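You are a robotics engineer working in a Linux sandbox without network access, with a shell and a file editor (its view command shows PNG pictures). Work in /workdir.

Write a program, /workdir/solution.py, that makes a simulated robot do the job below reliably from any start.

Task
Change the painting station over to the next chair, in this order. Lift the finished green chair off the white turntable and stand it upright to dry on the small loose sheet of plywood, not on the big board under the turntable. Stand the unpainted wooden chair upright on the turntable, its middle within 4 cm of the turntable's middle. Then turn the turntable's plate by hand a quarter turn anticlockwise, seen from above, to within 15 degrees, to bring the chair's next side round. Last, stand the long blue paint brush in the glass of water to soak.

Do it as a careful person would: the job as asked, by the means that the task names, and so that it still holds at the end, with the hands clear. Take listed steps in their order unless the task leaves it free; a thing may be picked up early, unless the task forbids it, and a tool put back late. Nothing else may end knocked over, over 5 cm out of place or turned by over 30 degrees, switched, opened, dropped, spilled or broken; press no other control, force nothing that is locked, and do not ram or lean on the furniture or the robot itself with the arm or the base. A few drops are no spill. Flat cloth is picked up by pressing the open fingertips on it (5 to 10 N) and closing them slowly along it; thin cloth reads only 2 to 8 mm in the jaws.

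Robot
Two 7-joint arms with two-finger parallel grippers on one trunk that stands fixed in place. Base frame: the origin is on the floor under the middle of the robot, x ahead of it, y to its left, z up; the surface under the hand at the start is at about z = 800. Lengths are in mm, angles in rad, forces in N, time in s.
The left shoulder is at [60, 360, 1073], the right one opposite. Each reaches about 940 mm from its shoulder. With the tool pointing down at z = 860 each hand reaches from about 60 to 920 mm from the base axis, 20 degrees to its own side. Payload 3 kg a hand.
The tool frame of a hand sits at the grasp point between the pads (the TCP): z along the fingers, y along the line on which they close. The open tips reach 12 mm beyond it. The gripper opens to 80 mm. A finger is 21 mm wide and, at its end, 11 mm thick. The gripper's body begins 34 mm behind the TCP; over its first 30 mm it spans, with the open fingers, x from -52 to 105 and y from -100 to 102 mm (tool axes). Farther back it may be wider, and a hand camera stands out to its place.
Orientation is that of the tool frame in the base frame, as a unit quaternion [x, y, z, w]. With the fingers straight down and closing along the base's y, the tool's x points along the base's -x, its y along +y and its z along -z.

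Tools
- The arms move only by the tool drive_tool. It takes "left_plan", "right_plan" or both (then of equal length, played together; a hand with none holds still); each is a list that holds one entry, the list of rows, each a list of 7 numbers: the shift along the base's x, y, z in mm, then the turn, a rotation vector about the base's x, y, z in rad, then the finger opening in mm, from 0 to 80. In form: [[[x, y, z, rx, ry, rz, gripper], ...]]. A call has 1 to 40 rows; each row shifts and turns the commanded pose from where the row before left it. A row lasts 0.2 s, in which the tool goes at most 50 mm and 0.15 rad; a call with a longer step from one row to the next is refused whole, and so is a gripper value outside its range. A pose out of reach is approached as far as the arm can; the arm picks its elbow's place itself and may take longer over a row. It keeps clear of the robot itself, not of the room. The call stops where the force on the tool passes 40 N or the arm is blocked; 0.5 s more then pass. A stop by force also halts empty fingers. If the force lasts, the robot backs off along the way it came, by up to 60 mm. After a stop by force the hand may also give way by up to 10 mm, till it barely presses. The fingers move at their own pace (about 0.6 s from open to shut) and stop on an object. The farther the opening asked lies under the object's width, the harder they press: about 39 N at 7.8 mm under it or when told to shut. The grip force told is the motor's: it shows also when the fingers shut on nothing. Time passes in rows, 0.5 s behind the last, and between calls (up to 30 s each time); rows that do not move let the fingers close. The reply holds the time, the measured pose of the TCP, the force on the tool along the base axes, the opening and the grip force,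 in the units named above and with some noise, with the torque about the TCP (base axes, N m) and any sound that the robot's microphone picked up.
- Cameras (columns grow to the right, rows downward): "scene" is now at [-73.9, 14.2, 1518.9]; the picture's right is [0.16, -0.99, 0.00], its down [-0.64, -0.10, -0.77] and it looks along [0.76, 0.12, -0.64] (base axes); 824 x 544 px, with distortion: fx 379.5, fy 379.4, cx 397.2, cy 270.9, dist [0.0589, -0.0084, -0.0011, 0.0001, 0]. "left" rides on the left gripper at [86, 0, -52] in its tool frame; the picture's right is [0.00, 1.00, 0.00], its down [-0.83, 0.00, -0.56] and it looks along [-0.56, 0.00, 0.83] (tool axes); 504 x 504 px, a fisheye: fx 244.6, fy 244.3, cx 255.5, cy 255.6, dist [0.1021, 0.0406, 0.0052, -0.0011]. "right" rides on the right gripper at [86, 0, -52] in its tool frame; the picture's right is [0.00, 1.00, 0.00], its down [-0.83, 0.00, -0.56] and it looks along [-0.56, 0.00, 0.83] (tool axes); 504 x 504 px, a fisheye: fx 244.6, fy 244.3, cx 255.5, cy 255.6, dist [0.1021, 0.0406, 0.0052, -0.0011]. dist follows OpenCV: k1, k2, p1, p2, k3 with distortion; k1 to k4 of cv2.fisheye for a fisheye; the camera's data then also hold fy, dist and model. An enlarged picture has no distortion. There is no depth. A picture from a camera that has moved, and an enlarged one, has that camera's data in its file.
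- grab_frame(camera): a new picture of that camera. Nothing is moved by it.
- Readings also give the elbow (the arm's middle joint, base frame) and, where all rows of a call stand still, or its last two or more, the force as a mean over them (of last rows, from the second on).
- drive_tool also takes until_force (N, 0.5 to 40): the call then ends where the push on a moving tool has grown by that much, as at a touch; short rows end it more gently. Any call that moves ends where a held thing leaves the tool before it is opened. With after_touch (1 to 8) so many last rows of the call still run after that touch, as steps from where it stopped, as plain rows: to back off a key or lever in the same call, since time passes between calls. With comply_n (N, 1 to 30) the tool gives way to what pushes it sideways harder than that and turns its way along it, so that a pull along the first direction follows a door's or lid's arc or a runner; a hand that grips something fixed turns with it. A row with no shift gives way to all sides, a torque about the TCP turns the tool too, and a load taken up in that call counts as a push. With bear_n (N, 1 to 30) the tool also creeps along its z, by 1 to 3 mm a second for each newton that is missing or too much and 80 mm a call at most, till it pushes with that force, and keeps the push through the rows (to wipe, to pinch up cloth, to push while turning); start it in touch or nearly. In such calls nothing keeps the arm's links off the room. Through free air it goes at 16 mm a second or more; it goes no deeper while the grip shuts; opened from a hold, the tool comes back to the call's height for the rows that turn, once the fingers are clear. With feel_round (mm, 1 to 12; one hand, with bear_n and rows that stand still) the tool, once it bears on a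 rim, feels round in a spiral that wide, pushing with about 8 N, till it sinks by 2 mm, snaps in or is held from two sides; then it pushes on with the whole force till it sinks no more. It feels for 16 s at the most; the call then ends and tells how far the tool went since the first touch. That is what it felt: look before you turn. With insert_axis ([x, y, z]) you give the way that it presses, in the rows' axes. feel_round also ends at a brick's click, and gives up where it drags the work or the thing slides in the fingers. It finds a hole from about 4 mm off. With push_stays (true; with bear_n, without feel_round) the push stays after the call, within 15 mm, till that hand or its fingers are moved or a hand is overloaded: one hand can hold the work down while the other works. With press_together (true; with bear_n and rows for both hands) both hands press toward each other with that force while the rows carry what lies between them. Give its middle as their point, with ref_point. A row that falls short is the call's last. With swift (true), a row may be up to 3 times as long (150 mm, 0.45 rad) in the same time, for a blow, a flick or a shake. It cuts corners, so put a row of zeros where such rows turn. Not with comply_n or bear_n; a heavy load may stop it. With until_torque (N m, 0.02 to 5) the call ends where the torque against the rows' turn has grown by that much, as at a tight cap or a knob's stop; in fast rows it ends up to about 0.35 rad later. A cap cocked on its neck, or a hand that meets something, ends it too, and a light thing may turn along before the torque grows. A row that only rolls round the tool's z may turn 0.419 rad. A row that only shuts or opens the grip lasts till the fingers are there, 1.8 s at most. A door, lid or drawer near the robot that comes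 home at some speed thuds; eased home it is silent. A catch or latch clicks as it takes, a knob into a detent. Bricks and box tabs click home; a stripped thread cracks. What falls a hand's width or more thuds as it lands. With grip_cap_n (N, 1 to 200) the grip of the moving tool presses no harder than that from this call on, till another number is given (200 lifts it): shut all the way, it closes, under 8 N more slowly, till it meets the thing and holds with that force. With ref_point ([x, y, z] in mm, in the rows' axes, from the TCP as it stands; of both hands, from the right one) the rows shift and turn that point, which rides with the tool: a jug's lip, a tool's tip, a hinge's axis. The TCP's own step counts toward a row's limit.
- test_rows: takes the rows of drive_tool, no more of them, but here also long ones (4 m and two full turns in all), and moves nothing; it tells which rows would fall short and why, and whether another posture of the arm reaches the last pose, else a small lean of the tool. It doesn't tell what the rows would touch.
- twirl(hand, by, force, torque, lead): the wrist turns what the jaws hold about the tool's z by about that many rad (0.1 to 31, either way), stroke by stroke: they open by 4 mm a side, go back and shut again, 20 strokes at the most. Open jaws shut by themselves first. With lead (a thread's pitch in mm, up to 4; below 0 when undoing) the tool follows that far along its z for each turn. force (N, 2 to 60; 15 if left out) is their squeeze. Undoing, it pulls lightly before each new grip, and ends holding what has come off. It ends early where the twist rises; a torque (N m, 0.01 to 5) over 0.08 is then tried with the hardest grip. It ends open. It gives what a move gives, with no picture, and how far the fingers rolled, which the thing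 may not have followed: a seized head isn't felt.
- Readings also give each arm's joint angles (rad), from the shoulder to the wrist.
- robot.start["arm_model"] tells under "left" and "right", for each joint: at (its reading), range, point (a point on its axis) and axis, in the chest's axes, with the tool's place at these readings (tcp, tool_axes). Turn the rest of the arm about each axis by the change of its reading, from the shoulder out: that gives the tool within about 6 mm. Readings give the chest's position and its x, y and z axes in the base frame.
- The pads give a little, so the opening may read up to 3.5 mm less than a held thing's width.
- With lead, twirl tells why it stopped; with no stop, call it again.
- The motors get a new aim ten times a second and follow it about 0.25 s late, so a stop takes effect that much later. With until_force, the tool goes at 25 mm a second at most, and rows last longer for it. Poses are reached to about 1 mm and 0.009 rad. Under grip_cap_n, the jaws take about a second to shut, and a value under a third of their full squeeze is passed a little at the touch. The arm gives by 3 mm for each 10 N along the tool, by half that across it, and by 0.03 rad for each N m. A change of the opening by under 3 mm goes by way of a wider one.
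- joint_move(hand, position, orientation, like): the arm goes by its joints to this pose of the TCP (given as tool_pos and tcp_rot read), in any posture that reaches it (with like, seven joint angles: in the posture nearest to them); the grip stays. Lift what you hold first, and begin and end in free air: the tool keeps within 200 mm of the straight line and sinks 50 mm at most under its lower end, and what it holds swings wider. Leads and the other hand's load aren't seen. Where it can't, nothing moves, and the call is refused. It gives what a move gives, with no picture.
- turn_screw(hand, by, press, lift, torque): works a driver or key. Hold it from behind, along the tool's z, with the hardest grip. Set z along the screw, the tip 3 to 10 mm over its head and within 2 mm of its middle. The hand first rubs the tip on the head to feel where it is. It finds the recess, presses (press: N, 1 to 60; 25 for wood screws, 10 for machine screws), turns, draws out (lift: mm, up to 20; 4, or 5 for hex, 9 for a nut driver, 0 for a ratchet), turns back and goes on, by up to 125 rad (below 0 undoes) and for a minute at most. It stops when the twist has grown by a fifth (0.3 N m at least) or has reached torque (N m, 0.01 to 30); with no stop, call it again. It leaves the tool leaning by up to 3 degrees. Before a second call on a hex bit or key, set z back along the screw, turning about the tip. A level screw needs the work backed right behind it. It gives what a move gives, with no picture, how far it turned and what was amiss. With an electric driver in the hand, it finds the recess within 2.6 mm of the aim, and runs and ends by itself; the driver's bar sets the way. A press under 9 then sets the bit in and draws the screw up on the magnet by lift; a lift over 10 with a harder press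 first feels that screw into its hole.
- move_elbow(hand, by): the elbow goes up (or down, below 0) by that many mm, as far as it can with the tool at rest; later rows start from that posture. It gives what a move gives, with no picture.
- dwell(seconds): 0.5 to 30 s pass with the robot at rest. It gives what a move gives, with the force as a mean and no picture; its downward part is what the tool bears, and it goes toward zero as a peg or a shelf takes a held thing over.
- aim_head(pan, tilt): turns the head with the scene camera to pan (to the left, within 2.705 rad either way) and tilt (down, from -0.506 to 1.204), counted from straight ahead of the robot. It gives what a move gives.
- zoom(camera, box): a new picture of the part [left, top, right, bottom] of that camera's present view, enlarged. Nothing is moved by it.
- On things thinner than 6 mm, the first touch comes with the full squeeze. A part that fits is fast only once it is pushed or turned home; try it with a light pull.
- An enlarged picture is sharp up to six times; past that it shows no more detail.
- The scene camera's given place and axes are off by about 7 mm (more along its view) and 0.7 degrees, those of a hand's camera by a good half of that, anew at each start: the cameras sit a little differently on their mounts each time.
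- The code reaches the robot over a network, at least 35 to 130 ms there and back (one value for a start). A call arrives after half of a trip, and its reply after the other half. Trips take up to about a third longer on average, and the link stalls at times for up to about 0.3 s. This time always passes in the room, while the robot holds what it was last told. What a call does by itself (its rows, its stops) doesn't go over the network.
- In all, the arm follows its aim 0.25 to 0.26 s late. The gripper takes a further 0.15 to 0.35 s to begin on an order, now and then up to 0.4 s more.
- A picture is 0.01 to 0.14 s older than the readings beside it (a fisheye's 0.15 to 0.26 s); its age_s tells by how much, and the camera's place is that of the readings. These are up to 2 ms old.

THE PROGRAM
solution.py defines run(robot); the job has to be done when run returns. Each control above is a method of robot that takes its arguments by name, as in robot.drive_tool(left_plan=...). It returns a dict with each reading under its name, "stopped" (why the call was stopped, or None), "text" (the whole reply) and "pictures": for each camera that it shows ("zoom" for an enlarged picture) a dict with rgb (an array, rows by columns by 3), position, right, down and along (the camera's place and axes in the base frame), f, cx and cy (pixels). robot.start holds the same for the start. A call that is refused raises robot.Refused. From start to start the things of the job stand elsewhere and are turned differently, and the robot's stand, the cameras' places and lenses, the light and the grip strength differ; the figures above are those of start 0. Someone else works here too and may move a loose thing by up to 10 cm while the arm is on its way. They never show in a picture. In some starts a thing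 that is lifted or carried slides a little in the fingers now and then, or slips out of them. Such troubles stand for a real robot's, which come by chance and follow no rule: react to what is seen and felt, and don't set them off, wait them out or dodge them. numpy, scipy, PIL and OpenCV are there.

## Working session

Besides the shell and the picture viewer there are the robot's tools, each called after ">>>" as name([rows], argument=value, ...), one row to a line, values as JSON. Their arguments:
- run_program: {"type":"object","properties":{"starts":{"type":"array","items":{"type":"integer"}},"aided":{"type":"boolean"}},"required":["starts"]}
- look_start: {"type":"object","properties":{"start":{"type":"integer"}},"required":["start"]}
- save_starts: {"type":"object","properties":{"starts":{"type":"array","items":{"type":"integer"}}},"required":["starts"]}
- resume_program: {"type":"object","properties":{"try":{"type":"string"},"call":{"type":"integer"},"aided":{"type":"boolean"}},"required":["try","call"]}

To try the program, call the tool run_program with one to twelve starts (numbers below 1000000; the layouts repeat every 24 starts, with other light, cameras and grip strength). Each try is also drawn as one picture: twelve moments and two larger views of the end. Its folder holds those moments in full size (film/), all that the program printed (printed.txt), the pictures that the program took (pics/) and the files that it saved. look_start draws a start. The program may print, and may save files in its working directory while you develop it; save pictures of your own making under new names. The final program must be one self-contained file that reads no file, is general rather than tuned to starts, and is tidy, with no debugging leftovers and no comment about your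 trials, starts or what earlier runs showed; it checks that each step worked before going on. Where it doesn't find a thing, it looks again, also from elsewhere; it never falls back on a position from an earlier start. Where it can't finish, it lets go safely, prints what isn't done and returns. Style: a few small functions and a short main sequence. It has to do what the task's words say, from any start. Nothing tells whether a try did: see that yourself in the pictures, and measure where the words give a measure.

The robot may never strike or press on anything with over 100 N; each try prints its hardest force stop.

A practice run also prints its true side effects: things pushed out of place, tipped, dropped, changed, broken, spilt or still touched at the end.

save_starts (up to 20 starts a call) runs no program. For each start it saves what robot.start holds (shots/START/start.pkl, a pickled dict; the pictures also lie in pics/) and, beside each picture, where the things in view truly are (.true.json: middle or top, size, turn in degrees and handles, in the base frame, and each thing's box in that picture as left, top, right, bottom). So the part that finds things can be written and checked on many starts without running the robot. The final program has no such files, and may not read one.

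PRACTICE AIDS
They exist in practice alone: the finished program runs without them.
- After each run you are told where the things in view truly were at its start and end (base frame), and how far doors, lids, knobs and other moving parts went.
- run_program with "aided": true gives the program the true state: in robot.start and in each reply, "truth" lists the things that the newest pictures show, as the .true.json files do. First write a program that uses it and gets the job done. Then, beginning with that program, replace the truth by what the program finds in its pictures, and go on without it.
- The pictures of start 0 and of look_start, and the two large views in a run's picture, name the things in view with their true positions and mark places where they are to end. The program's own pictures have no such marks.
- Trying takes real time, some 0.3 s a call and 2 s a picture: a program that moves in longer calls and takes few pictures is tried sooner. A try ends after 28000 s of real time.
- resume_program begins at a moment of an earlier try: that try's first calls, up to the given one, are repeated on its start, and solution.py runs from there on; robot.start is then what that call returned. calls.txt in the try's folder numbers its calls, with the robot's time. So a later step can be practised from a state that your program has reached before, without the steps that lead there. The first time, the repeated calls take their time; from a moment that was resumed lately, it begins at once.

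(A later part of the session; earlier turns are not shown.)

```bash
cd /workdir; cat src/f_station.py src/g_eyes.py src/e_find.py
```

```text
# ---------------------------------------------------------------- the room, and moving in it

class Room:
    """What is known of the things on the table, and the working (right) arm's way among them."""

    def __init__(self, robot):
        self.robot, self.arm, self.idle = robot, Arm(robot, 'right'), Arm(robot, 'left')
        self.green, self.wooden = make_chair('green chair', 'green'), make_chair('wooden chair', 'wood')
        self.turntable, self.sheet, self.glass, self.brush = make_turntable(), make_sheet(), make_glass(), make_brush()
        self.things = [self.turntable, self.sheet, self.glass, self.brush, self.green, self.wooden]
        self.wall, (self.board, self.others) = make_wall(), make_fittings()

    def point(self, ahead, aside, z=TABLE_Z):
        """The point that far along the wall from the shoulder, and that far out from it."""
        return moved(self.wall.pose, np.array([[ahead, aside, z - TABLE_Z]]))[0]

    def obstacles(self, but=None):
        things = [self.wall, self.others, self.turntable, self.glass, self.brush, self.green, self.wooden]
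        return [thing for thing in things if thing.pose is not None and thing is not but]

    def clearances(self, q, opening, touched=None, ignored=None, floor=TABLE_Z):
        """Distances of the arm and hand from each obstacle (columns), for rows of joint angles."""
        tools = self.arm.forward(q)[0]
        centres, radii = self.arm.balls(q)
        points = np.concatenate([centres, moved(tools, PALM), moved(tools, fingers(opening))], 1)
        balls, solid = len(radii), len(radii) + len(PALM)
        radii = np.r_[radii, np.zeros(points.shape[1] - balls)]
        heights = points[..., 2] - radii
        gaps = [heights[:, :balls] - max(floor, TABLE_Z + 25), heights[:, :solid] - floor - 10,
                heights - floor + (40 if touched else 0)]
        gaps += [(thing.distance(points) - radii)[:, :solid if thing is touched else None] for thing in self.obstacles(ignored)]
        off_base = points[:, 8:] - self.arm.shoulder
        off_base[..., 2] = np.maximum(off_base[..., 2], 0)
        gaps.append(np.linalg.norm(off_base, axis=2) - radii[8:] - 130)
        other, other_radii = self.idle.balls(self.idle.joints[None])
        other = np.vstack([other[0], self.idle.shoulder - np.outer([0, 150, 300], Z)])
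        few = np.r_[:balls, balls:len(radii):6]
        apart = cdist(other, points[:, few].reshape(-1, 3)) - np.r_[other_radii + 25, 160, 110, 110][:, None]
        gaps.append(apart.min(0).reshape(len(q), -1) - radii[few])
        return np.stack([gap.min(1) for gap in gaps], 1)

    def load_clearances(self, q, thing, hold):
        """The same for a thing that the tool holds at that pose."""
        points = moved(self.arm.forward(q)[0] @ np.linalg.inv(hold), thing.edges[::3, 0])
        gaps = [points[..., 2] - TABLE_Z - 15] + [other.distance(points) for other in self.obstacles(thing)]
        return np.stack([gap.min(1) for gap in gaps], 1) - 8

    def route(self, goal):
        """Postures by which the empty hand gets to the goal posture, high above the table."""
        arm, ends = self.arm, np.array([self.arm.joints, goal])
        want = self.clearances(ends, 80, floor=HIGH - 40).min(1) - 2
        shifts = [self.wall.pose[:3, :3] @ s for s in ([-30, 30, 60], [-70, 90, 130], [-150, 200, 200])]
        tools = arm.forward(ends)[0]
        outs, ins = [[[]] + [[q] for q in arm.solve(pose(shifts) @ tool, np.tile(end, (3, 1)), 12)[0]]
                     for end, tool in zip(ends, tools)]
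        middle = arm.forward(ends.mean(0, keepdims=True))[0]
        middle[0, :3, 3] = self.point(430, 420, 1250)
        hubs = [[], list(arm.solve(middle, ends.mean(0, keepdims=True), 20, 0.3)[0])]
        for hub, (out, into) in itertools.product(hubs, sorted(itertools.product(range(4), repeat=2), key=sum)):
            stops = [ends[0]] + outs[out] + hub + ins[into] + [goal]
            way = np.vstack([np.linspace(a, b, int(np.abs(b - a).max() / 0.07) + 2) for a, b in zip(stops, stops[1:])])
            off = np.linalg.norm(arm.forward(way)[0][:, None, :3, 3] - tools[:, :3, 3], axis=2)
            if (self.clearances(way, 80, floor=HIGH - 40).min(1) > np.minimum(30, (want + 0.1 * off).min(1))).all():
                return stops[1:]
        return None

    def rise(self):
        """Lifts the hand above everything on the table."""
        high = hoisted(self.arm.tool, HAND, HIGH + 5)
        if high[2, 3] > self.arm.tool[2, 3] + 8:
            self.arm.go(high, step=30)

    def travel(self, goal):
        self.rise()
        stops = self.route(goal)
        if stops is None:
            raise Failed('there is no free way for the arm')
        for q in stops:
            self.arm.swing(q)

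    def park_idle_arm(self):
        idle = self.idle
        idle.go(pose(max(0, 1200 - idle.tool[2, 3]) * Z) @ idle.tool, step=40)
        idle.swing(idle.postures((pose(idle.shoulder + (130, 250, 150)) @ spin(Y, 180))[None])[0][0])


def tightness(gaps, from_here=False):
    """Cost of passing obstacles at these distances (rows along a way); inf if it comes too near one."""
    if (gaps < (np.minimum(6, gaps[0] - 1) if from_here else 6)).any():
        return np.inf
    return float(((np.clip(36 - gaps.min(0), 0, 30) / 30) ** 2).sum())


# ---------------------------------------------------------------- looking for things

class Eyes:
    """Keeps the room's things up to date with the working hand's camera."""

    SURVEY = ((700, 220), (330, 300), (330, 680), (520, 150), (200, 200), (560, 560), (180, 520), (400, 880))

    def __init__(self, room):
        self.room, self.arm, self.mount, self.places, self.casts = room, room.arm, np.eye(4), [], []
        picture = room.robot.start['pictures']['right']
        self.lens = np.linalg.inv(self.arm.tool) @ frame(picture['position'], picture['down'], picture['along'])

    def look(self):
        """A picture, once the arm is at rest."""
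        self.arm.call('dwell', seconds=0.5)
        hand = make_hand(float(self.arm.read('width')))
        hand.pose = self.arm.tool
        picture = self.room.robot.grab_frame(camera='right')['pictures']['right']
        self.casts.append(colour_cast(picture['rgb']))
        usual = np.median(self.casts[:7])
        return View(picture, np.clip(self.casts[-1], usual - 0.02, usual + 0.02), self.mount).past(hand)

    def get_bearings(self):
        """Corrects the camera's mount and finds the wall, turning the hand for another look if need be."""
        arm, fitted = self.arm, 0.0
        for turn in (-25, 50, -75, 100):
            view = self.look()
            mount, share = calibrate(view.picture, arm.tool)
            if share > fitted:
                self.mount, fitted = mount, share
            self.room.wall.pose, score = find_wall(View(view.picture, self.casts[-1], self.mount), arm.shoulder, arm.tool[:3, 3])
            if fitted > 0.55 and score > 0.33:
                arm.wall = self.room.wall.pose
                return
            arm.go(pose(20 * Z) @ arm.tool @ spin(Z, turn))
        raise Failed('the wall beside the table was not made out')

    def look_at(self, point, fresh=False):
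        """Moves the camera to see the point; fresh asks for a side that it has not been on lately."""
        room, arm = self.room, self.arm
        room.rise()
        if arm.opening < 80:
            arm.grip(80)
        turns, leans, rolls = grid(np.arange(0, 360, 30), (12, 28, 44), np.arange(0, 360, 90)).T
        aims = pose(point) @ spin(Z, turns) @ spin(Y, 180 - leans) @ spin(Z, rolls)
        under = HIGH + 10 - moved(aims @ spin(X, -14) @ np.linalg.inv(self.lens), HAND)[..., 2].min(1)
        distances = np.maximum(330, under / np.cos(np.radians(leans)))
        cameras = aims @ pose(-distances[:, None] * Z) @ spin(X, -14)
        q, costs = arm.postures(cameras @ np.linalg.inv(self.lens))
        costs += 0.25 * np.linalg.norm(q - arm.joints, axis=1) + np.abs(leans - 28) / 50 + distances / 400
        for place in self.places[-6:] if fresh else []:
            costs += 3 * np.exp(-(np.linalg.norm(cameras[:, :3, 3] - place, axis=1) / 170) ** 2)
        for i in np.argsort(costs)[:min(40, np.isfinite(costs).sum())]:
            if room.clearances(q[i][None], 80).min() > 40:
                with suppress(Failed):
                    room.travel(q[i])
                    break
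        view = self.look()
        self.places.append(view.camera[:3, 3])
        return view

    def unblocked(self, view, thing):
        """The view without the chairs, which may be in front of any other thing."""
        chairs = (self.room.green, self.room.wooden)
        return view if thing in chairs else view.past(*[chair for chair in chairs if chair.pose is not None])

    def spots(self, thing, radius):
        """Points of the table and what lies flat on it, within a radius of the thing's last place."""
        room = self.room
        across = np.arange(-min(radius, 1020), min(radius, 1020), thing.steps[0])
        spots = grid(across, across, [TABLE_Z]) + (thing.pose[:3, 3] if radius < 1020 else self.arm.shoulder) * (1, 1, 0)
        spots = spots[(room.wall.distance(spots) > 0) & (np.linalg.norm((spots - self.arm.shoulder)[:, :2], axis=1) < 1020)]
        for support, top in ((room.sheet, SHEET_Z), (room.board, BOARD_Z), (room.turntable, PLATE_Z)):
            if support.pose is not None and thing.grasps:
                spots[support.distance(spots * (1, 1, 0) + (top - 5) * Z) < 0, 2] = top
        return spots

    def search(self, view, thing, radius, guesses=()):
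        """Best pose of the thing in plain view, and its score; with guesses of its pose it may have fallen too."""
        def weighed(at, score):
            if at is None:
                return at, score
            far = max(0.0, np.linalg.norm(at[:3, 3] - view.camera[:3, 3]) - 500)
            return at, score - 0.4 * (1 - view.share(thing, at)) - far / 1500 - 0.05 * (at[2, 2] < 0.9999)

        view, spots = self.unblocked(view, thing), self.spots(thing, radius)
        spots = spots[view.shows(spots + 40 * Z)]
        best = weighed(*spot(view, thing, resting(view, thing, spots, np.eye(4))))
        if guesses and thing.outlined:
            best = best_of([best] + [weighed(*settle(view, thing, guess)) for guess in guesses])
            expected = best[1] > thing.sure and best[0][2, 2] > 0.9999 and thing.shift(best[0], guesses[0]) < 25
            if not expected and best[1] < thing.sure + 0.15:
                poses = [at for rest in thing.rests for at in likeliest(view, thing, resting(view, thing, spots, rest), 4)]
                best = best_of([best, weighed(*spot(view, thing, np.array(poses), 20))])
        elif guesses and best[1] < thing.sure:
            at, score = spot(view, thing, self.room.glass.pose @ SOAKING)
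            best = best_of([best, (at, score + 0.28)])  # the bristles don't show under water
        return best

    def survey(self):
        """Looks over the table till every thing has been seen for sure."""
        room = self.room
        scores = {thing: thing.sure for thing in room.things}
        for count, place in enumerate(2 * self.SURVEY):
            view = self.look_at(room.point(*place), fresh=count >= len(self.SURVEY))
            for thing in room.things:
                at, score = self.search(view, thing, np.inf)
                if score > scores[thing]:
                    thing.pose, scores[thing] = at, score
            missing = [thing.name for thing in room.things if thing.pose is None]
            doubtful = any(scores[thing] < thing.sure + 0.1 for thing in room.things)
            if count >= (5 if doubtful else 2) and not missing:
                room.board.pose = room.others.pose = frame(room.turntable.pose[:3, 3], room.wall.pose[:3, 1], Z)
                return
        raise Failed('not found: ' + ', '.join(missing))

    def track(self, view, thing):
        """Finds the thing in the picture at its last place, or else near it; tells whether it did."""
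        view = self.unblocked(view, thing)
        at, score = settle(view, thing, thing.pose)
        benefit = 0.13 + 0.3 * (1 - view.share(thing, at)) if thing.shift(at, thing.pose) < 15 else 0.0
        if score + benefit < thing.sure + 0.2:
            nearby = spot(view, thing, resting(view, thing, self.spots(thing, 130), np.eye(4)))
            (at, score), benefit = best_of([(at, score + benefit), nearby]), 0.0
        if score + benefit > thing.sure:
            thing.pose = at
        return thing.pose is at

    def notice(self, view, *but):
        """Keeps track of the other loose things that are in plain view."""
        for thing in self.room.things[1:]:
            if thing not in but and view.share(thing, thing.pose) > 0.85:
                self.track(view, thing)

    def locate(self, thing):
        """Finds the thing anew, round its last place and then all over the table; a doubtful sighting needs a second."""
        near, guesses = np.minimum(moved(thing.pose, thing.corners).mean(0), (np.inf, np.inf, PLATE_Z + 50)), [thing.pose]
        for count, point in enumerate([near] * 3 + [self.room.point(*place) for place in self.SURVEY]):
            for again in (False, True):
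                view = self.look_at(point, fresh=count > 0 or again)
                at, score = self.search(view, thing, (150, 280)[count] if count < 2 else np.inf, guesses)
                if score <= thing.sure:
                    break
                thing.pose, point = at, moved(at, thing.corners).mean(0)
                if score > thing.sure + 0.17 or thing.shift(np.array(guesses), at).min() < 25:
                    self.notice(view, thing)
                    return
                guesses.append(at)
        raise Failed(f'the {thing.name} was not found')

    def hold_of(self, view, chair, hold):
        """The tool's pose on the held chair as the picture shows it: it may have slid or swung in the jaws."""
        along, swing = grid((0, 9), np.arange(-60, 61, 10)).T
        starts = self.arm.tool @ pose(np.outer(along, Z)) @ spin(Y, swing) @ np.linalg.inv(hold)
        poses, scores = zip(*[match(view, chair, start, (6, 1.5, 6, 0.02, 0.15, 0.02), hold) for start in starts])
        scores = scores - chair.shift(np.array(poses), self.arm.tool @ np.linalg.inv(hold)) / 800
        return np.linalg.inv(poses[scores.argmax()]) @ self.arm.tool if scores.max() > 0.45 else hold
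def resting(view, thing, spots, rest):
    """Poses in which the thing could lie that way on the spots, as far as the picture allows."""
    heart, cue = thing.heart or (np.zeros(3), None)
    centres = spots + (max(0.0, -moved(rest, thing.corners)[:, 2].min()) + rest[2, :3] @ heart) * Z
    if cue and len(centres):
        centres = centres[(sample(view.maps[cue], view.project(centres[:, None]))[:, 0] > 0.15) | ~view.shows(centres)]
    turns = spin(Z, np.arange(0, 360, thing.steps[1])) @ rest @ pose(-heart)
    return (pose(centres)[:, None] @ turns).reshape(-1, 4, 4) if len(centres) else turns[:0]


def match(view, thing, start, spread, pivot=np.eye(4)):
    """The pose to which the outline is drawn from start, and its score."""
    at, share = fit(view, thing, start, spread, pivot)
    points, outside = silhouette(view, thing, at)
    if not len(thing.bars) or len(points) < 12:
        return at, (share + rate(view, thing, at[None])[0]) / 2 if share else 0.0
    uv = view.project(moved(at, points))
    outward = view.project(moved(at, outside)) - uv
    outward = unit(outward) * np.maximum(1.5, 2 * np.linalg.norm(outward, axis=1, keepdims=True))
    within, without = sample(view.maps[thing.probes[0][1]], np.array([uv - outward, uv + 1.5 * outward])).mean(1)
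    return at, 0.6 * share + 0.4 * within - 0.2 * without


def best_of(sightings):
    return max(sightings, key=lambda sighting: sighting[1], default=(None, 0.0))


def settle(view, thing, start):
    """Refines a likely pose and returns it with its score; a level pose stays level."""
    turn = 0.0 if thing.steps[1] == 360 else 0.15
    if not thing.outlined:
        return polish(view, thing, start, np.array([3, 3, 0, 0, 0, turn / 5]))
    return match(view, thing, start, (15, 15, 0, 0, 0, turn) if start[2, 2] > 0.9999 else (10, 10, 10, turn, turn, turn))


def spot(view, thing, poses, count=8):
    """Best pose of the thing in the picture, starting from the likeliest of these, and its score."""
    best = best_of([settle(view, thing, start) for start in likeliest(view, thing, poses, count)])
    if thing.outlined and best[1] > 0.4:
        nudges = np.concatenate([spin(Z, [-12, 0, 12]), pose(7 * np.array([X, Y, -X, -Y]))])
        best = best_of([best] + [settle(view, thing, best[0] @ nudge) for nudge in nudges])
    return best
```

```bash
cd /workdir; cat src/d_vision.py; for f in dev/t32.py dev/t34.py dev/t31.py dev/util.py dev/z_debug.py dev/lg.sh; do echo "## $f"; cat $f; done
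```

```text
# ---------------------------------------------------------------- seeing

def ramp(values, low, high):
    return np.clip((values - low) / (high - low), 0, 1)


def disc(size):
    return cv2.getStructuringElement(cv2.MORPH_ELLIPSE, (size, size))


def log_channels(rgb):
    return cv2.split(np.log(cv2.GaussianBlur(rgb.astype(np.float32), (0, 0), 0.7) + 12))


def colour_cast(rgb):
    """How much redder than blue the picture's white things look."""
    r, g, b = [channel[rgb[..., 2] <= 250] for channel in log_channels(rgb)]
    return float(np.percentile((r - b)[r + g + b >= np.percentile(r + g + b, 55)], 35))


def grain(colour):
    """The way in which edges run near each pixel: cosine and sine of twice their angle, faded where they are weak."""
    dx, dy = [cv2.Sobel(colour, cv2.CV_32F, *order, scale=0.125) for order in ((1, 0), (0, 1))]
    xx, yy, xy = [cv2.GaussianBlur((a * b).sum(2), (0, 0), 2) for a, b in ((dx, dx), (dy, dy), (dx, dy))]
    return cv2.merge([yy - xx, -2 * xy]) / (xx + yy + 0.012 ** 2)[..., None]


def cue_maps(rgb, cast):
    """Maps from 0 to 1 of what each pixel looks like, and the colour channels in which edges are sought."""
    r, g, b = log_channels(rgb)
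    light, warm = (r + g + b) / 3, r - b - cast
    warm = np.where(rgb[..., 2] > 250, np.minimum(warm, 0), np.where(rgb[..., 0] > 252, 1.5, 1) * warm).astype(np.float32)
    white = np.abs(warm) < 0.08
    white &= light >= np.percentile(light[white], 30)
    light, green, teal, sky = [channel - np.median(channel[white]) for channel in
                               (light, g - (r + b) / 2, cv2.blur(g - r, (3, 3)), cv2.blur(b - g, (3, 3)))]
    greenness, colour = green - np.abs(warm) / 2, cv2.merge([light * 0.5, warm * 1.5, green])
    change = np.linalg.norm(cv2.morphologyEx(cv2.blur(colour, (3, 3)), cv2.MORPH_GRADIENT, disc(7)), axis=2)
    maps = {'edge': ramp(change, 0.04, 0.15),
            'warm': ramp(warm, 0.08, 0.2) * ramp(-greenness, -0.15, -0.05),
            'wood': ramp(warm, 0.05, 0.13) * ramp(-greenness, -0.15, -0.05),
            'blue': ramp(-warm, 0.15, 0.45) * ramp(-greenness, -0.1, 0),
            'green': ramp(greenness, 0.04, 0.18),
            'black': ramp(-light, 0.55, 1.0),
            'pale': ramp(-np.abs(warm + 0.05), -0.25, -0.15) * ramp(light, -0.8, -0.5),
            'water': ramp(teal, 0.015, 0.04) * ramp(-teal, -0.2, -0.14) * ramp(-np.abs(sky - 0.02), -0.1, -0.06),
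            'thin line': ramp(cv2.morphologyEx(light, cv2.MORPH_BLACKHAT, disc(9)), 0.03, 0.35) ** 0.7,
            'crease': ramp(cv2.morphologyEx(cv2.blur(light, (3, 3)), cv2.MORPH_BLACKHAT, disc(25)), 0, 0.8) ** 0.6
            * cv2.erode(ramp(-np.abs(warm), -0.25, -0.12), disc(11)),
            'grain': grain(colour)}
    return maps, colour


class View:
    """A hand camera's picture; `mount` corrects the camera's given pose, `clear` marks the pixels that tell."""

    def __init__(self, picture, cast, mount=np.eye(4)):
        self.maps, self.colour = cue_maps(picture['rgb'], cast)
        self.picture, self.camera = picture, frame(picture['position'], picture['down'], picture['along']) @ mount
        self.centre, self.focal = np.float32([[picture['cx'], picture['cy']], [picture['f'], picture['fy']]])
        size = self.colour.shape[:2]
        off = np.abs(np.indices(size).T / size - 0.5).T
        self.clear = np.float32((off.max(0) < 0.488) & (np.hypot(*off) < 0.56))

    def bend(self, angle):
        """The fisheye's radius in the picture, in focal lengths, for rays at these angles."""
        return angle * np.polyval(np.float32([*self.picture['dist'][::-1], 1]), angle * angle)

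    def project(self, points):
        local = moved(np.linalg.inv(self.camera), points).astype(np.float32)
        radius = np.hypot(local[..., 0], local[..., 1]) + 1e-6
        return self.centre + self.focal * local[..., :2] * (self.bend(np.arctan2(radius, local[..., 2])) / radius)[..., None]

    def past(self, *things):
        """The same view without the pixels that the things cover."""
        rows, columns = self.clear.shape
        flat = (grid(np.arange(1, rows, 3), np.arange(1, columns, 3))[:, ::-1] - self.centre) / self.focal
        angles = np.linspace(0, 1.6, 50)
        angle = np.interp(np.linalg.norm(flat, axis=1, keepdims=True), self.bend(angles), angles)
        rays, hidden = np.c_[unit(flat) * np.sin(angle), np.cos(angle)], np.zeros(len(flat), bool)
        for thing in things:
            camera = np.linalg.solve(thing.pose, self.camera)
            hidden |= thing.covers(camera[:3, 3], moved(camera, rays))
        hidden = cv2.resize(np.uint8(hidden).reshape(len(range(1, rows, 3)), -1), (columns, rows))
        view = copy.copy(self)
        view.clear = self.clear * (1 - cv2.dilate(hidden, disc(5)))
        return view

    def shows(self, points):
        return sample(self.clear, self.project(points[:, None]))[:, 0] > 0.5

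    def share(self, thing, at):
        """How much of the thing is in view at that pose."""
        return self.shows(moved(at, thing.edges[:, 0])).mean()


def sample(image, uv):
    """The image's values at rows of pixel places."""
    return np.concatenate([cv2.remap(image, rows.astype(np.float32), None, cv2.INTER_LINEAR)
                           for rows in np.array_split(uv, len(uv) // 30000 + 1)])


def rate(view, thing, poses, every=1):
    """How well the thing's probes match the picture at each pose; about 1 at best."""
    if len(poses) > 5000:
        return np.concatenate([rate(view, thing, half, every) for half in np.array_split(poses, 2)])
    total = 0.0
    for points, cue, weight in thing.probes:
        uv = view.project(moved(poses, points[::every]))
        clear = sample(view.clear, uv)
        total = total + weight * (sample(view.maps[cue], uv) * clear).mean(1) / (0.25 + 0.75 * clear.mean(1))
    if len(thing.bars):
        a, b = np.moveaxis(view.project(moved(poses, thing.bars.reshape(-1, 3))).reshape(len(poses), -1, 2, 2), 2, 0)
        dx, dy = np.moveaxis(b - a, -1, 0)
        way = np.stack([dx * dx - dy * dy, 2 * dx * dy], -1) / (dx * dx + dy * dy + 30)[..., None]
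        seen = [sample(view.maps['grain'], a + share * (b - a)) for share in ((0.5,) if every > 1 else (0.25, 0.75))]
        total = total + 0.7 * (np.mean(seen, axis=0) * way).sum(2).mean(1)
    return total


def polish(view, thing, start, spread):
    """Best-rated pose near start, and its rating; spread gives the freedom along and about the thing's axes."""
    noise, mean = np.random.default_rng(0).normal(size=(7, 160, 6)), np.zeros(6)
    for draws in noise:
        steps = mean + draws * spread
        best = steps[np.argsort(rate(view, thing, start @ pose(steps[:, :3], steps[:, 3:])))[-20:]]
        mean, spread = best.mean(0), best.std(0) * 1.15
    found = start @ pose(mean[:3], mean[3:])
    return found, rate(view, thing, found[None])[0]


def likeliest(view, thing, poses, count):
    """The best-rated poses, no two of them alike."""
    if not len(poses):
        return []
    if len(poses) > 20000:
        poses = poses[np.argsort(rate(view, thing, poses, 4))[-20000:]]
    poses, picked = poses[np.argsort(-rate(view, thing, poses))[:3000]], []
    while len(poses) and len(picked) < count:
        picked.append(poses[0])
        poses = poses[thing.shift(poses, poses[0]) > 25]
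    return picked


def silhouette(view, thing, at):
    """Visible points of the thing's outline, and for each a point just outside it, in the thing's frame."""
    eye = np.linalg.solve(at, view.camera[:, 3])[:3]
    points, along = thing.edges[:, 0], thing.edges[:, 1]
    side = 0.7 * unit(np.cross(along, points - eye))
    one, other = thing.covers(eye, points + side), thing.covers(eye, points - side)
    keep = (one != other) & view.shows(moved(at, points))
    return points[keep], (points + np.where(one[:, None], -side, side))[keep]


def fit(view, thing, start, spread, pivot=np.eye(4), reaches=(8, 6, 4, 3, 2, 2)):
    """Draws the thing's outline onto the picture's edges; returns the pose and the share of the outline found.

    spread: the freedom along and about the axes of the pivot, a frame on the thing; reaches: pixels searched.
    """
    def changed(by):
        return start @ pivot @ pose(by[..., :3], by[..., 3:]) @ np.linalg.inv(pivot)

    step, nudges = np.zeros(6), np.diag([0.5] * 3 + [0.005] * 3)
    for reach in reaches:
        at = changed(step)
        points, outside = silhouette(view, thing, at)
        if len(points) < 12:
            return start, 0.0
        uv = view.project(moved(at, points))
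        outward = view.project(moved(at, outside)) - uv
        normal = unit(outward)
        offsets = np.arange(-reach - 1, reach + 1.1, 0.5)
        profile = sample(view.colour, uv[:, None] + offsets[:, None] * normal[:, None])
        strength, offsets = np.linalg.norm(profile[:, 4:] - profile[:, :-4], axis=2), offsets[2:-2]
        vote = (strength * np.exp(-0.3 * (offsets / reach) ** 2) + 1e-4) ** 8
        miss = vote @ offsets / vote.sum(1)
        clear = ramp(strength.max(1), 0.03, 0.12)
        weight = clear / (1 + (3 * miss / reach) ** 2) / reach ** 2
        J = ((view.project(moved(changed(step + nudges), points)) - uv) * normal).sum(2).T / nudges.diagonal()
        prior = np.diag(1 / (np.array(spread) + 1e-6) ** 2)
        step = step + np.linalg.solve(J.T * weight @ J + prior, J.T * weight @ miss - prior @ step)
    return changed(step), float(np.mean(clear * (np.abs(miss) < np.maximum(1, 1.2 * np.linalg.norm(outward, axis=1)))))


def calibrate(picture, tool):
    """Correction of the hand camera's given pose, from where its picture shows the open finger pads."""
    view, pads = View(picture, colour_cast(picture['rgb'])), make_pads()
    near = likeliest(view, pads, tool @ pose(grid(*[np.arange(-9, 9.1, 1.5)] * 3)), 1)[0]
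    seen, share = fit(view, pads, near, (5, 5, 5, 0.004, 0.004, 0.004), reaches=(10, 10, 8, 6, 4, 3, 2, 2))
    return np.linalg.inv(view.camera) @ tool @ np.linalg.inv(seen) @ view.camera, share


def find_wall(view, shoulder, hand):
    """Pose of the wall, from the dark crease where it meets the table, to the right of the hand."""
    wall, origin = make_wall(), shoulder * (1, 1, 0) + TABLE_Z * Z
    turns, offsets = grid(np.arange(-70, 70.1, 1), np.arange(100, 520, 6)).T
    poses = pose(origin) @ spin(Z, turns) @ pose(-offsets[:, None] * Y)
    poses = poses[np.einsum('na,na->n', hand - poses[:, :3, 3], poses[:, :3, 1]) > 70]
    return polish(view, wall, likeliest(view, wall, poses, 1)[0], np.array([0, 5, 0, 0, 0, 0.01]))

## dev/t32.py
from t9 import *
from collections import Counter
for f in sorted(glob.glob('/tmp/none_*.pkl')):
    i,n,at,g,w=pickle.load(open(f,'rb')); room=true_room(i); room.green.pose=g; room.wooden.pose=w; th=(room.green,room.wooden,room.brush)[n]; th.pose=at; arm=room.arm
    tools=th.pose@np.array([g.tool for g in th.grasps]); which=np.flatnonzero(moved(tools,PALM)[...,2].min(1)>TABLE_Z+15); tools=tools[which]
    q,costs=arm.postures(tools); tracks,effort=arm.follow(q,[tools,tools@BACK,hoisted(tools@BACK,HAND,HIGH+5)])
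    names=['ballfloor','palmfloor','floor']+[o.name[:5] for o in room.obstacles()]+['base','idle']; C=Counter(); best=[]
    for k in range(len(which)):
        if not np.isfinite(costs[k]+effort[k]): C['reach']+=1; continue
        gr=th.grasps[which[k]]; c=room.clearances(tracks[k],gr.opening,th).min(0); best.append((round(c.min()),names[c.argmin()],gr.width,int(gr.tool[2,3])))
        if c.min()<6: C[names[c.argmin()]]+=1; continue
        C['carry ok' if plan_carry(room,q[k],th,gr,free_places(room,th,th.pose))[0] else 'carry']+=1
    print(f[10:],i,th.name[:2],moved(at,th.corners).mean(0).round(),dict(C),sorted(best)[-3:])
## dev/t34.py
from t9 import *
for f in sorted(glob.glob('/tmp/none_*.pkl'))[int(sys.argv[1])::2]:
    i,n,at,g,w=pickle.load(open(f,'rb')); room=true_room(i); G=[]
    lib.bring=lambda room,eyes,thing,goals,arrived: G.append(goals)
    move_green_chair(room,None); move_wooden_chair(room,None); soak_brush(room,None)
    room.green.pose=g; room.wooden.pose=w; th=(room.green,room.wooden,room.brush)[n]; th.pose=at
    print(f[10:],describe(room,th,G[n]),flush=True)
## dev/t31.py
# plans for fallen things
from t9 import *
rng=np.random.default_rng(int(sys.argv[1])); T0=time.time(); res=[]
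while time.time()-T0<500:
    i=rng.integers(24); room=true_room(i); G=[]
    lib.bring=lambda room,eyes,thing,goals,arrived: G.append(goals)
    move_green_chair(room,None); move_wooden_chair(room,None); soak_brush(room,None)
    n=rng.choice(list(map(int,sys.argv[2]))); th=(room.green,room.wooden,room.brush)[n]
    if n>0: room.green.pose=room.sheet.pose@G[0].poses[rng.integers(24)]
    if n>1: room.wooden.pose=room.turntable.pose@G[1].poses[rng.integers(24)]
    a,b=th.pose[:3,3],G[n].base.pose[:3,3]
    for _ in range(200):
        r=rng.choice([0,1,2,2,3]); rest=th.rests[r] if n<2 else np.eye(4); c=moved(rest,th.corners); rest=pose(-np.r_[c[:,:2].mean(0),c[:,2].min()])@rest
        u=rng.random(); p=(a+(b-a)*u)*(1,1,0)+800*Z+rng.normal(size=3)*(60,60,0)
        at=pose(p)@spin(Z,rng.random()*360)@rest; pts=moved(at,th.edges[:,0]); rel=moved(np.linalg.inv(room.board.pose),pts)
        if room.board.distance(p[None]+5*Z)[0]<0: at=pose(12*Z)@at
        elif room.sheet.distance(p[None]+5*Z)[0]<0: at=pose(9*Z)@at
        if min(o.distance(moved(at,th.edges[:,0])).min() for o in room.obstacles(th))>5 and rel[:,0].min()>-690 and np.hypot(*rel[:,:2].T).min()>125: break
    th.pose=at; near=min((o.distance(moved(at,th.edges[:,0])).min(),o.name) for o in room.obstacles(th))
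    s=describe(room,th,G[n]); res.append('NONE' in s)
    if 'NO' in s or ',' in s: print(i,'rest',r,p[:2].round(),'updir',at[:2,2].round(1),f'{near[0]:.0f} {near[1]}',s,flush=True)
    if 'NONE' in s: pickle.dump((i,n,at,room.green.pose,room.wooden.pose),open(f'/tmp/none_{sys.argv[1]}_{len(res)}.pkl','wb'))
print(sum(res),'of',len(res))
## dev/util.py
import sys,pickle,json,time,glob,os; sys.path.insert(0,'/workdir/dev')
from lib import *
np.set_printoptions(suppress=True,precision=2,linewidth=200)
def start(i):
    class Rb: pass
    Rb.start=pickle.load(open(f'/workdir/shots/{i}/start.pkl','rb')); T={}
    for c in ['scene','left','right']:
        for t in json.load(open(f'/workdir/shots/{i}/pics/000_{c}.true.json'))['things']: T[t['name']]=t
    if 'turntable' not in T and 'turntable plate' in T: T['turntable']={'top':list(np.array(T['turntable plate']['centre'])+8*Z),'yaw':0}
    return Rb,T
def true_wall(T):
    p=T['turntable plate']; c=np.array(p['centre']); f=unit(c-p['handles'][0]); return frame(c*(1,1,0)+800*Z-187*np.cross(Z,f),np.cross(Z,f),Z)
def draw(view,things,scale=2,crop=None):
    im=cv2.resize(view.picture['rgb'],None,fx=scale,fy=scale,interpolation=cv2.INTER_CUBIC); al=[]
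    for th,at in things:
        p,_=silhouette(view,th,at)
        if len(p)==0: continue
        uv=(view.project(moved(at,p))+.5)*scale-.5; al.append(uv)
        for u in uv: cv2.circle(im,tuple(u.round().astype(int)),1,(255,0,0),-1)
    if crop and al:
        al=np.vstack(al); a=np.maximum(al.min(0)-crop,0).astype(int); b=(al.max(0)+crop).astype(int); im=im[a[1]:b[1],a[0]:b[0]]
    return im
def sheet(ims,cols,h,out='/workdir/dev/m0.png'):
    ims=[cv2.resize(i if i.ndim==3 else np.dstack([(np.clip(i,0,1)*255).astype(np.uint8)]*3),(max(1,int(i.shape[1]*h/i.shape[0])),h),interpolation=cv2.INTER_AREA) for i in ims]
    rows=[np.hstack(ims[i:i+cols]) for i in range(0,len(ims),cols)]; w=max(r.shape[1] for r in rows)
    cv2.imwrite(out,np.vstack([np.pad(r,((0,0),(0,w-r.shape[1]),(0,0))) for r in rows])[...,::-1])

NAMES={'green':'finished model chair','wooden':'small wooden chair','sheet':'plywood sheet','glass':'rinsing glass','brush':'blue art brush','turntable':'turntable'}
def truth_poses(T):
    out={}
    for k,n in NAMES.items():
        if n not in T: continue
        t=T[n]; c=np.array(t.get('centre',t.get('top')),float); yaw=t.get('yaw',t.get('yaw_deg',t.get('turn',0)))
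        z={'green':c[2]-85,'wooden':c[2]-85,'sheet':800,'glass':800,'brush':c[2],'turntable':800}[k]
        out[k]=pose((c[0],c[1],z))@spin(Z,yaw)
    return out
def views(run):
    out,mount,wall=pickle.load(open(run+'/views.pkl','rb')); vs=[]; u=np.median([colour_cast(p['rgb']) for p,_ in out])
    for p,tool in out:
        h=make_hand(80); h.pose=tool; vs.append(View(p,np.clip(colour_cast(p['rgb']),u-.02,u+.02),mount).past(h))
    return vs,mount,wall
def true_room(i):
    Rb,T=start(i); TP=truth_poses(T); room=Room(Rb); room.wall.pose=true_wall(T)@pose(4*Y)
    for k,v in TP.items(): getattr(room,k).pose=v
    room.turntable.pose=pose(room.turntable.pose[:3,3]); room.glass.pose=pose(room.glass.pose[:3,3])
    room.idle.state=dict(Rb.start); room.idle.state['left_joint angles']=[-0.57,-0.9,-0.33,2.46,-0.25,1.56,-0.78]
    room.arm.wall=room.wall.pose; room.board.pose=room.others.pose=frame(room.turntable.pose[:3,3],room.wall.pose[:3,1],Z)
    return room
import functools
@functools.cache
def usual(run): return np.median([colour_cast(cv2.imdecode(pickle.load(open(f,'rb'))['png'],1)) for f in sorted(glob.glob(f'/workdir/runs/{run}/view*.pkl'))[:7]])
def load(run,k):
    d=pickle.load(open(f'/workdir/runs/{run}/view{k:02d}.pkl','rb')); p=dict(d['picture']); p['rgb']=cv2.imdecode(d['png'],1)
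    h=make_hand(d['width']); h.pose=d['tool']; u=usual(run); v=View(p,np.clip(colour_cast(p['rgb']),u-.02,u+.02),d['mount']).past(h); v.d=d; v.TP=truth_poses(d['truth']); return v
THINGS=dict(green=make_chair('green chair','green'),wooden=make_chair('wooden chair','wood'),brush=make_brush(),sheet=make_sheet(),glass=make_glass(),turntable=make_turntable())
## dev/z_debug.py


# ---- development logging
import pickle, time
np.set_printoptions(suppress=True, precision=1, linewidth=220)
_LOG = open('log.txt', 'w'); _T0 = time.time(); _TRUTH = {}; _N = [0, 0]; _VIEWS = []
_NAMES = {'green chair': 'finished model chair', 'wooden chair': 'small wooden chair', 'plywood sheet': 'plywood sheet', 'glass': 'rinsing glass', 'brush': 'blue art brush', 'turntable': 'turntable'}
def _log(*a): print(f'[{time.time() - _T0:4.0f}]', *a, file=_LOG, flush=True)
def _desc(thing, at):
    if at is None: return 'none'
    c = moved(at, np.array([[0, 0, {'g': 85, 'w': 85}.get(thing.name[0], 0) if 'chair' in thing.name else 0]]))[0]
    s = f'{c} yaw {heading(at):.1f} tilt {np.degrees(np.arccos(np.clip(at[2, 2], -1, 1))):.1f}'
    t = _TRUTH.get(_NAMES.get(thing.name))
    if t: s += f"  TRUE {t.get('centre', t.get('top'))} yaw {t.get('yaw')} tilt {t.get('tilt')}"
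    return s
def _wrap(cls, name, after):
    old = getattr(cls, name) if cls else globals()[name]
    def new(*a, **k):
        try:
            r = old(*a, **k)
        except Exception as e:
            _log(name, 'RAISED', repr(e)); raise
        after(r, *a, **k); return r
    setattr(cls, name, new) if cls else globals().__setitem__(name, new)
def _call(r, arm, name, **k):
    _N[0] += 1
    if name != 'dwell':
        s = arm.state
        _log(f'  #{_N[0]}', name[:5], arm.side[0], 't', s['t'], arm.read('tool_pos'), 'F', arm.read('ft_force'), 'w', arm.read('width'), {a: b for a, b in k.items() if a in ('until_force', 'bear_n')} or '', (s['stopped'] or '')[:110], [x for x in s if 'reach' in x] or '')
_wrap(Arm, 'call', _call)
_grab = View.__init__
class _Spy:
    def __init__(self, robot): self._r = robot
    def __getattr__(self, n): return getattr(self._r, n)
    def grab_frame(self, **k):
        r = self._r.grab_frame(**k); _N[0] += 1; _TRUTH.clear(); _TRUTH.update({t['name']: t for t in r.get('truth', [])}); return r
def _look(v, eyes):
    p = {k: x for k, x in v.picture.items() if k != 'rgb'}
    _VIEWS.append(dict(picture=p, png=cv2.imencode('.png', v.picture['rgb'])[1], tool=eyes.arm.tool, width=float(eyes.arm.read('width')), mount=eyes.mount, truth=dict(_TRUTH), q=eyes.arm.joints,
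                       poses={t.name: t.pose for t in eyes.room.things + [eyes.room.wall]}))
    pickle.dump(_VIEWS[-1], open(f'view{len(_VIEWS) - 1:02d}.pkl', 'wb')); _log(f'#{_N[0]} VIEW', len(_VIEWS) - 1, 'q', eyes.arm.joints.round(2).tolist())
_wrap(Eyes, 'look', _look)
_print = print
def print(*a, **k):
    _print(*a, **k)
    if 'file' not in k: _print(f'[{time.time() - _T0:4.0f}] SAY', *a, file=_LOG, flush=True)
_wrap(Eyes, 'search', lambda r, e, v, t, rad, *k: (r[1] > t.sure - 0.05 or rad < 1000 or k) and _log('search', t.name, rad, f'{r[1]:.2f}', _desc(t, r[0])))
_wrap(Eyes, 'track', lambda r, e, v, t: _log('track', t.name, r, f'{settle(e.unblocked(v, t), t, t.pose)[1]:.2f}', _desc(t, t.pose)))
_wrap(Eyes, 'hold_of', lambda r, e, v, t, h: _log('hold', t.name, f'shift {t.shift(np.linalg.inv(r), np.linalg.inv(h)):.1f}', _desc(t, e.arm.tool @ np.linalg.inv(r)), 'assumed', _desc(t, e.arm.tool @ np.linalg.inv(h)).split('TRUE')[0]))
_wrap(None, 'plan_move', lambda r, room, t, g: _log('PLAN', t.name, 'to', r.goals.base.name, r.index is not None and (r[0], t.grasps[r[0]].width, t.grasps[r[0]].tool[:3, 3], 'z', (t.pose @ t.grasps[r[0]].tool)[:3, 2].round(2).tolist())))
for _n in ('pick', 'put', 'drag_plate'): _wrap(None, _n, lambda r, *a, _n=_n: _log(_n, 'ok'))
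_wrap(Eyes, 'get_bearings', lambda r, e: _log('wall', e.room.wall.pose[:3, 3], heading(e.room.wall.pose).round(1), 'mount', e.mount[:3, 3]))
_run = run
def run(robot):
    try:
        _run(_Spy(robot))
    finally:
        _log('END')
## dev/lg.sh
# usage: lg.sh run [from-line to-line]  : all lines
sed -n "${2:-1},${3:-9999}p" /workdir/runs/$1/log.txt | sed -E 's/ +/ /g; s/\[ /[/g; s/stopped in row/row/; s/\(right hand\)//; s/the force on the tool changed by as much.*/FORCE/; s/np.int64//; s/array//' | cut -c1-${W:-200}
```

```bash
cd /workdir; ls /tmp/none_* /tmp/keep; cat dev/t9.py; cd dev; OMP_NUM_THREADS=1 timeout 300 python t34.py 0; W=220 sh lg.sh 011_start70 | grep -v '#' | tail -50
```

```text
/tmp/none_70.pkl

/tmp/keep:
none_1_11.pkl
none_1_2.pkl
none_1_21.pkl
none_1_22.pkl
none_1_8.pkl
none_2_12.pkl
none_2_17.pkl
none_2_18.pkl
none_2_2.pkl
none_2_22.pkl
none_2_30.pkl
none_2_31.pkl
none_2_4.pkl
none_2_5.pkl
none_2_9.pkl
# plans for every layout from the truth
from util import *
import lib
def describe(room,thing,goals):
    t0=time.time(); out=[]
    for _ in range(3):
        try: p=plan_move(room,thing,goals)
        except Failed: out.append('NONE'); thing.pose=goals.base.pose@goals.poses[0]; break
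        g=thing.grasps[p.index]; tool=thing.pose@g.tool; q,st=room.arm.postures(tool[None]); stops,gi,cost=plan_carry(room,q[0],thing,g,p.goals)
        cl=room.clearances(q,g.opening,thing).min(); thing.pose=p.goals.base.pose@p.goals.poses[gi]
        out.append(f'{thing.name[:2]}>{p.goals.base.name[:2]} w{g.width} {g.tool[2 if thing.outlined else 0,3]:.0f} t{np.degrees(np.arccos(-tool[2,2])):.0f} cl{cl:.0f} c{p.cost:.1f}'+('' if room.route(p.hover) else ' NOROUTE'))
        if p.goals is goals: break
    return ', '.join(out)+f' {time.time()-t0:.0f}s'
if __name__=='__main__':
  for i in eval(sys.argv[1]):
    room=true_room(i); out=[]
    lib.bring=lambda room,eyes,thing,goals,arrived: out.append(describe(room,thing,goals))
    move_green_chair(room,None); move_wooden_chair(room,None); soak_brush(room,None)
    print(i,' | '.join(out),flush=True)
70.pkl wo>tu w67 63 t10 cl12 c4.6 3s
[641] SAY Trying again: there is no way to take the wooden chair
[692] search wooden chair 150 0.70 [615.7 -263.6 838.4] yaw -141.8 tilt 85.1 TRUE [615.0, -265.0, 837.0] yaw -142.0 tilt 85
[692] track plywood sheet True 0.69 [435.9 133.5 800. ] yaw -13.4 tilt 0.0 TRUE [438.0, 131.0, 804.0] yaw 167.0 tilt 0
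[693] track glass True 1.04 [507.2 -264.7 800. ] yaw 0.0 tilt 0.0 TRUE [505.0, -266.0, 846.0] yaw -100.0 tilt 0
[694] track brush False 0.57 [323.4 -188.9 803.6] yaw -56.4 tilt 0.0 TRUE [323.0, -196.0, 805.0] yaw -56.0 tilt 0
[696] track green chair True 0.56 [441.4 117.8 894. ] yaw 37.9 tilt 0.0 TRUE [440.0, 125.0, 894.0] yaw 32.0 tilt 0
[709] plan_move RAISED Failed('there is no way to take the wooden chair')
[709] SAY Trying again: there is no way to take the wooden chair
[761] search wooden chair 150 0.70 [615.7 -263.6 838.4] yaw -141.8 tilt 85.1 TRUE [615.0, -265.0, 837.0] yaw -142.0 tilt 85
[762] track plywood sheet True 0.60 [435.7 134. 800. ] yaw -13.3 tilt 0.0 TRUE [438.0, 131.0, 804.0] yaw 167.0 tilt 0
[762] track glass True 1.04 [507.1 -264.8 800. ] yaw 0.0 tilt 0.0 TRUE [505.0, -266.0, 846.0] yaw -100.0 tilt 0
[763] track brush True 0.57 [323.7 -187.5 803.6] yaw -58.2 tilt 0.0 TRUE [323.0, -196.0, 805.0] yaw -56.0 tilt 0
[765] track green chair True 0.57 [441.7 117.2 894. ] yaw 38.0 tilt 0.0 TRUE [440.0, 125.0, 894.0] yaw 32.0 tilt 0
[777] plan_move RAISED Failed('there is no way to take the wooden chair')
[777] SAY Trying again: there is no way to take the wooden chair
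[831] search wooden chair 150 0.70 [615.8 -263.6 838.6] yaw -141.8 tilt 85.1 TRUE [615.0, -265.0, 837.0] yaw -142.0 tilt 85
[832] track plywood sheet True 0.61 [435.8 133.9 800. ] yaw -13.4 tilt 0.0 TRUE [438.0, 131.0, 804.0] yaw 167.0 tilt 0
[832] track glass True 1.04 [507.1 -264.8 800. ] yaw 0.0 tilt 0.0 TRUE [505.0, -266.0, 846.0] yaw -100.0 tilt 0
[833] track brush False 0.56 [323.7 -187.5 803.6] yaw -58.2 tilt 0.0 TRUE [323.0, -196.0, 805.0] yaw -56.0 tilt 0
[836] track green chair True 0.56 [441.9 117. 894. ] yaw 38.0 tilt 0.0 TRUE [440.0, 125.0, 894.0] yaw 32.0 tilt 0
[847] plan_move RAISED Failed('there is no way to take the wooden chair')
[847] SAY Trying again: there is no way to take the wooden chair
[894] search wooden chair 150 0.70 [615.7 -263.6 838.5] yaw -141.8 tilt 85.1 TRUE [615.0, -265.0, 837.0] yaw -142.0 tilt 85
[894] track plywood sheet True 0.66 [435.7 133.6 800. ] yaw -13.4 tilt 0.0 TRUE [438.0, 131.0, 804.0] yaw 167.0 tilt 0
[894] track glass True 1.04 [507.2 -264.7 800. ] yaw 0.0 tilt 0.0 TRUE [505.0, -266.0, 846.0] yaw -100.0 tilt 0
[895] track brush False 0.57 [323.7 -187.5 803.6] yaw -58.2 tilt 0.0 TRUE [323.0, -196.0, 805.0] yaw -56.0 tilt 0
[896] track green chair True 0.56 [442.1 116.8 894. ] yaw 37.9 tilt 0.0 TRUE [440.0, 125.0, 894.0] yaw 32.0 tilt 0
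[905] plan_move RAISED Failed('there is no way to take the wooden chair')
[905] SAY Trying again: there is no way to take the wooden chair
[945] search wooden chair 150 0.70 [615.8 -263.6 838.6] yaw -141.8 tilt 85.1 TRUE [615.0, -265.0, 837.0] yaw -142.0 tilt 85
[946] track plywood sheet True 0.49 [435.6 134.4 800. ] yaw -13.5 tilt 0.0 TRUE [438.0, 131.0, 804.0] yaw 167.0 tilt 0
[946] track glass True 1.04 [507.2 -264.8 800. ] yaw 0.0 tilt 0.0 TRUE [505.0, -266.0, 846.0] yaw -100.0 tilt 0
[947] track brush False 0.56 [323.7 -187.5 803.6] yaw -58.2 tilt 0.0 TRUE [323.0, -196.0, 805.0] yaw -56.0 tilt 0
[948] track green chair True 0.54 [442.1 116.7 894. ] yaw 37.9 tilt 0.0 TRUE [440.0, 125.0, 894.0] yaw 32.0 tilt 0
[959] plan_move RAISED Failed('there is no way to take the wooden chair')
[959] SAY Trying again: there is no way to take the wooden chair
[1008] search wooden chair 150 0.69 [615.8 -263.6 838.5] yaw -141.8 tilt 85.1 TRUE [615.0, -265.0, 837.0] yaw -142.0 tilt 85
[1008] track plywood sheet True 0.49 [435.7 135.2 800. ] yaw -14.2 tilt 0.0 TRUE [438.0, 131.0, 804.0] yaw 167.0 tilt 0
[1009] track glass True 1.04 [507.3 -265.2 800. ] yaw 0.0 tilt 0.0 TRUE [505.0, -266.0, 846.0] yaw -100.0 tilt 0
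[1010] track brush False 0.57 [323.7 -187.5 803.6] yaw -58.2 tilt 0.0 TRUE [323.0, -196.0, 805.0] yaw -56.0 tilt 0
[1012] track green chair True 0.54 [442.3 116.5 894. ] yaw 37.9 tilt 0.0 TRUE [440.0, 125.0, 894.0] yaw 32.0 tilt 0
[1024] plan_move RAISED Failed('there is no way to take the wooden chair')
[1024] SAY Trying again: there is no way to take the wooden chair
[1075] search wooden chair 150 0.70 [615.7 -263.6 838.4] yaw -141.8 tilt 85.1 TRUE [615.0, -265.0, 837.0] yaw -142.0 tilt 85
[1076] track plywood sheet True 0.60 [435.7 134. 800. ] yaw -13.3 tilt 0.0 TRUE [438.0, 131.0, 804.0] yaw 167.0 tilt 0
[1076] track glass True 1.02 [507.3 -264.8 800. ] yaw 0.0 tilt 0.0 TRUE [505.0, -266.0, 846.0] yaw -100.0 tilt 0
[1077] track brush False 0.56 [323.7 -187.5 803.6] yaw -58.2 tilt 0.0 TRUE [323.0, -196.0, 805.0] yaw -56.0 tilt 0
[1079] track green chair True 0.57 [442.4 116.5 894. ] yaw 37.9 tilt 0.0 TRUE [440.0, 125.0, 894.0] yaw 32.0 tilt 0
[1079] SAY Gave up: the wooden chair could not be put in its place. Not done: stand the wooden chair on the turntable; turn the plate a quarter turn; stand the brush in the glass
[1079] END
```

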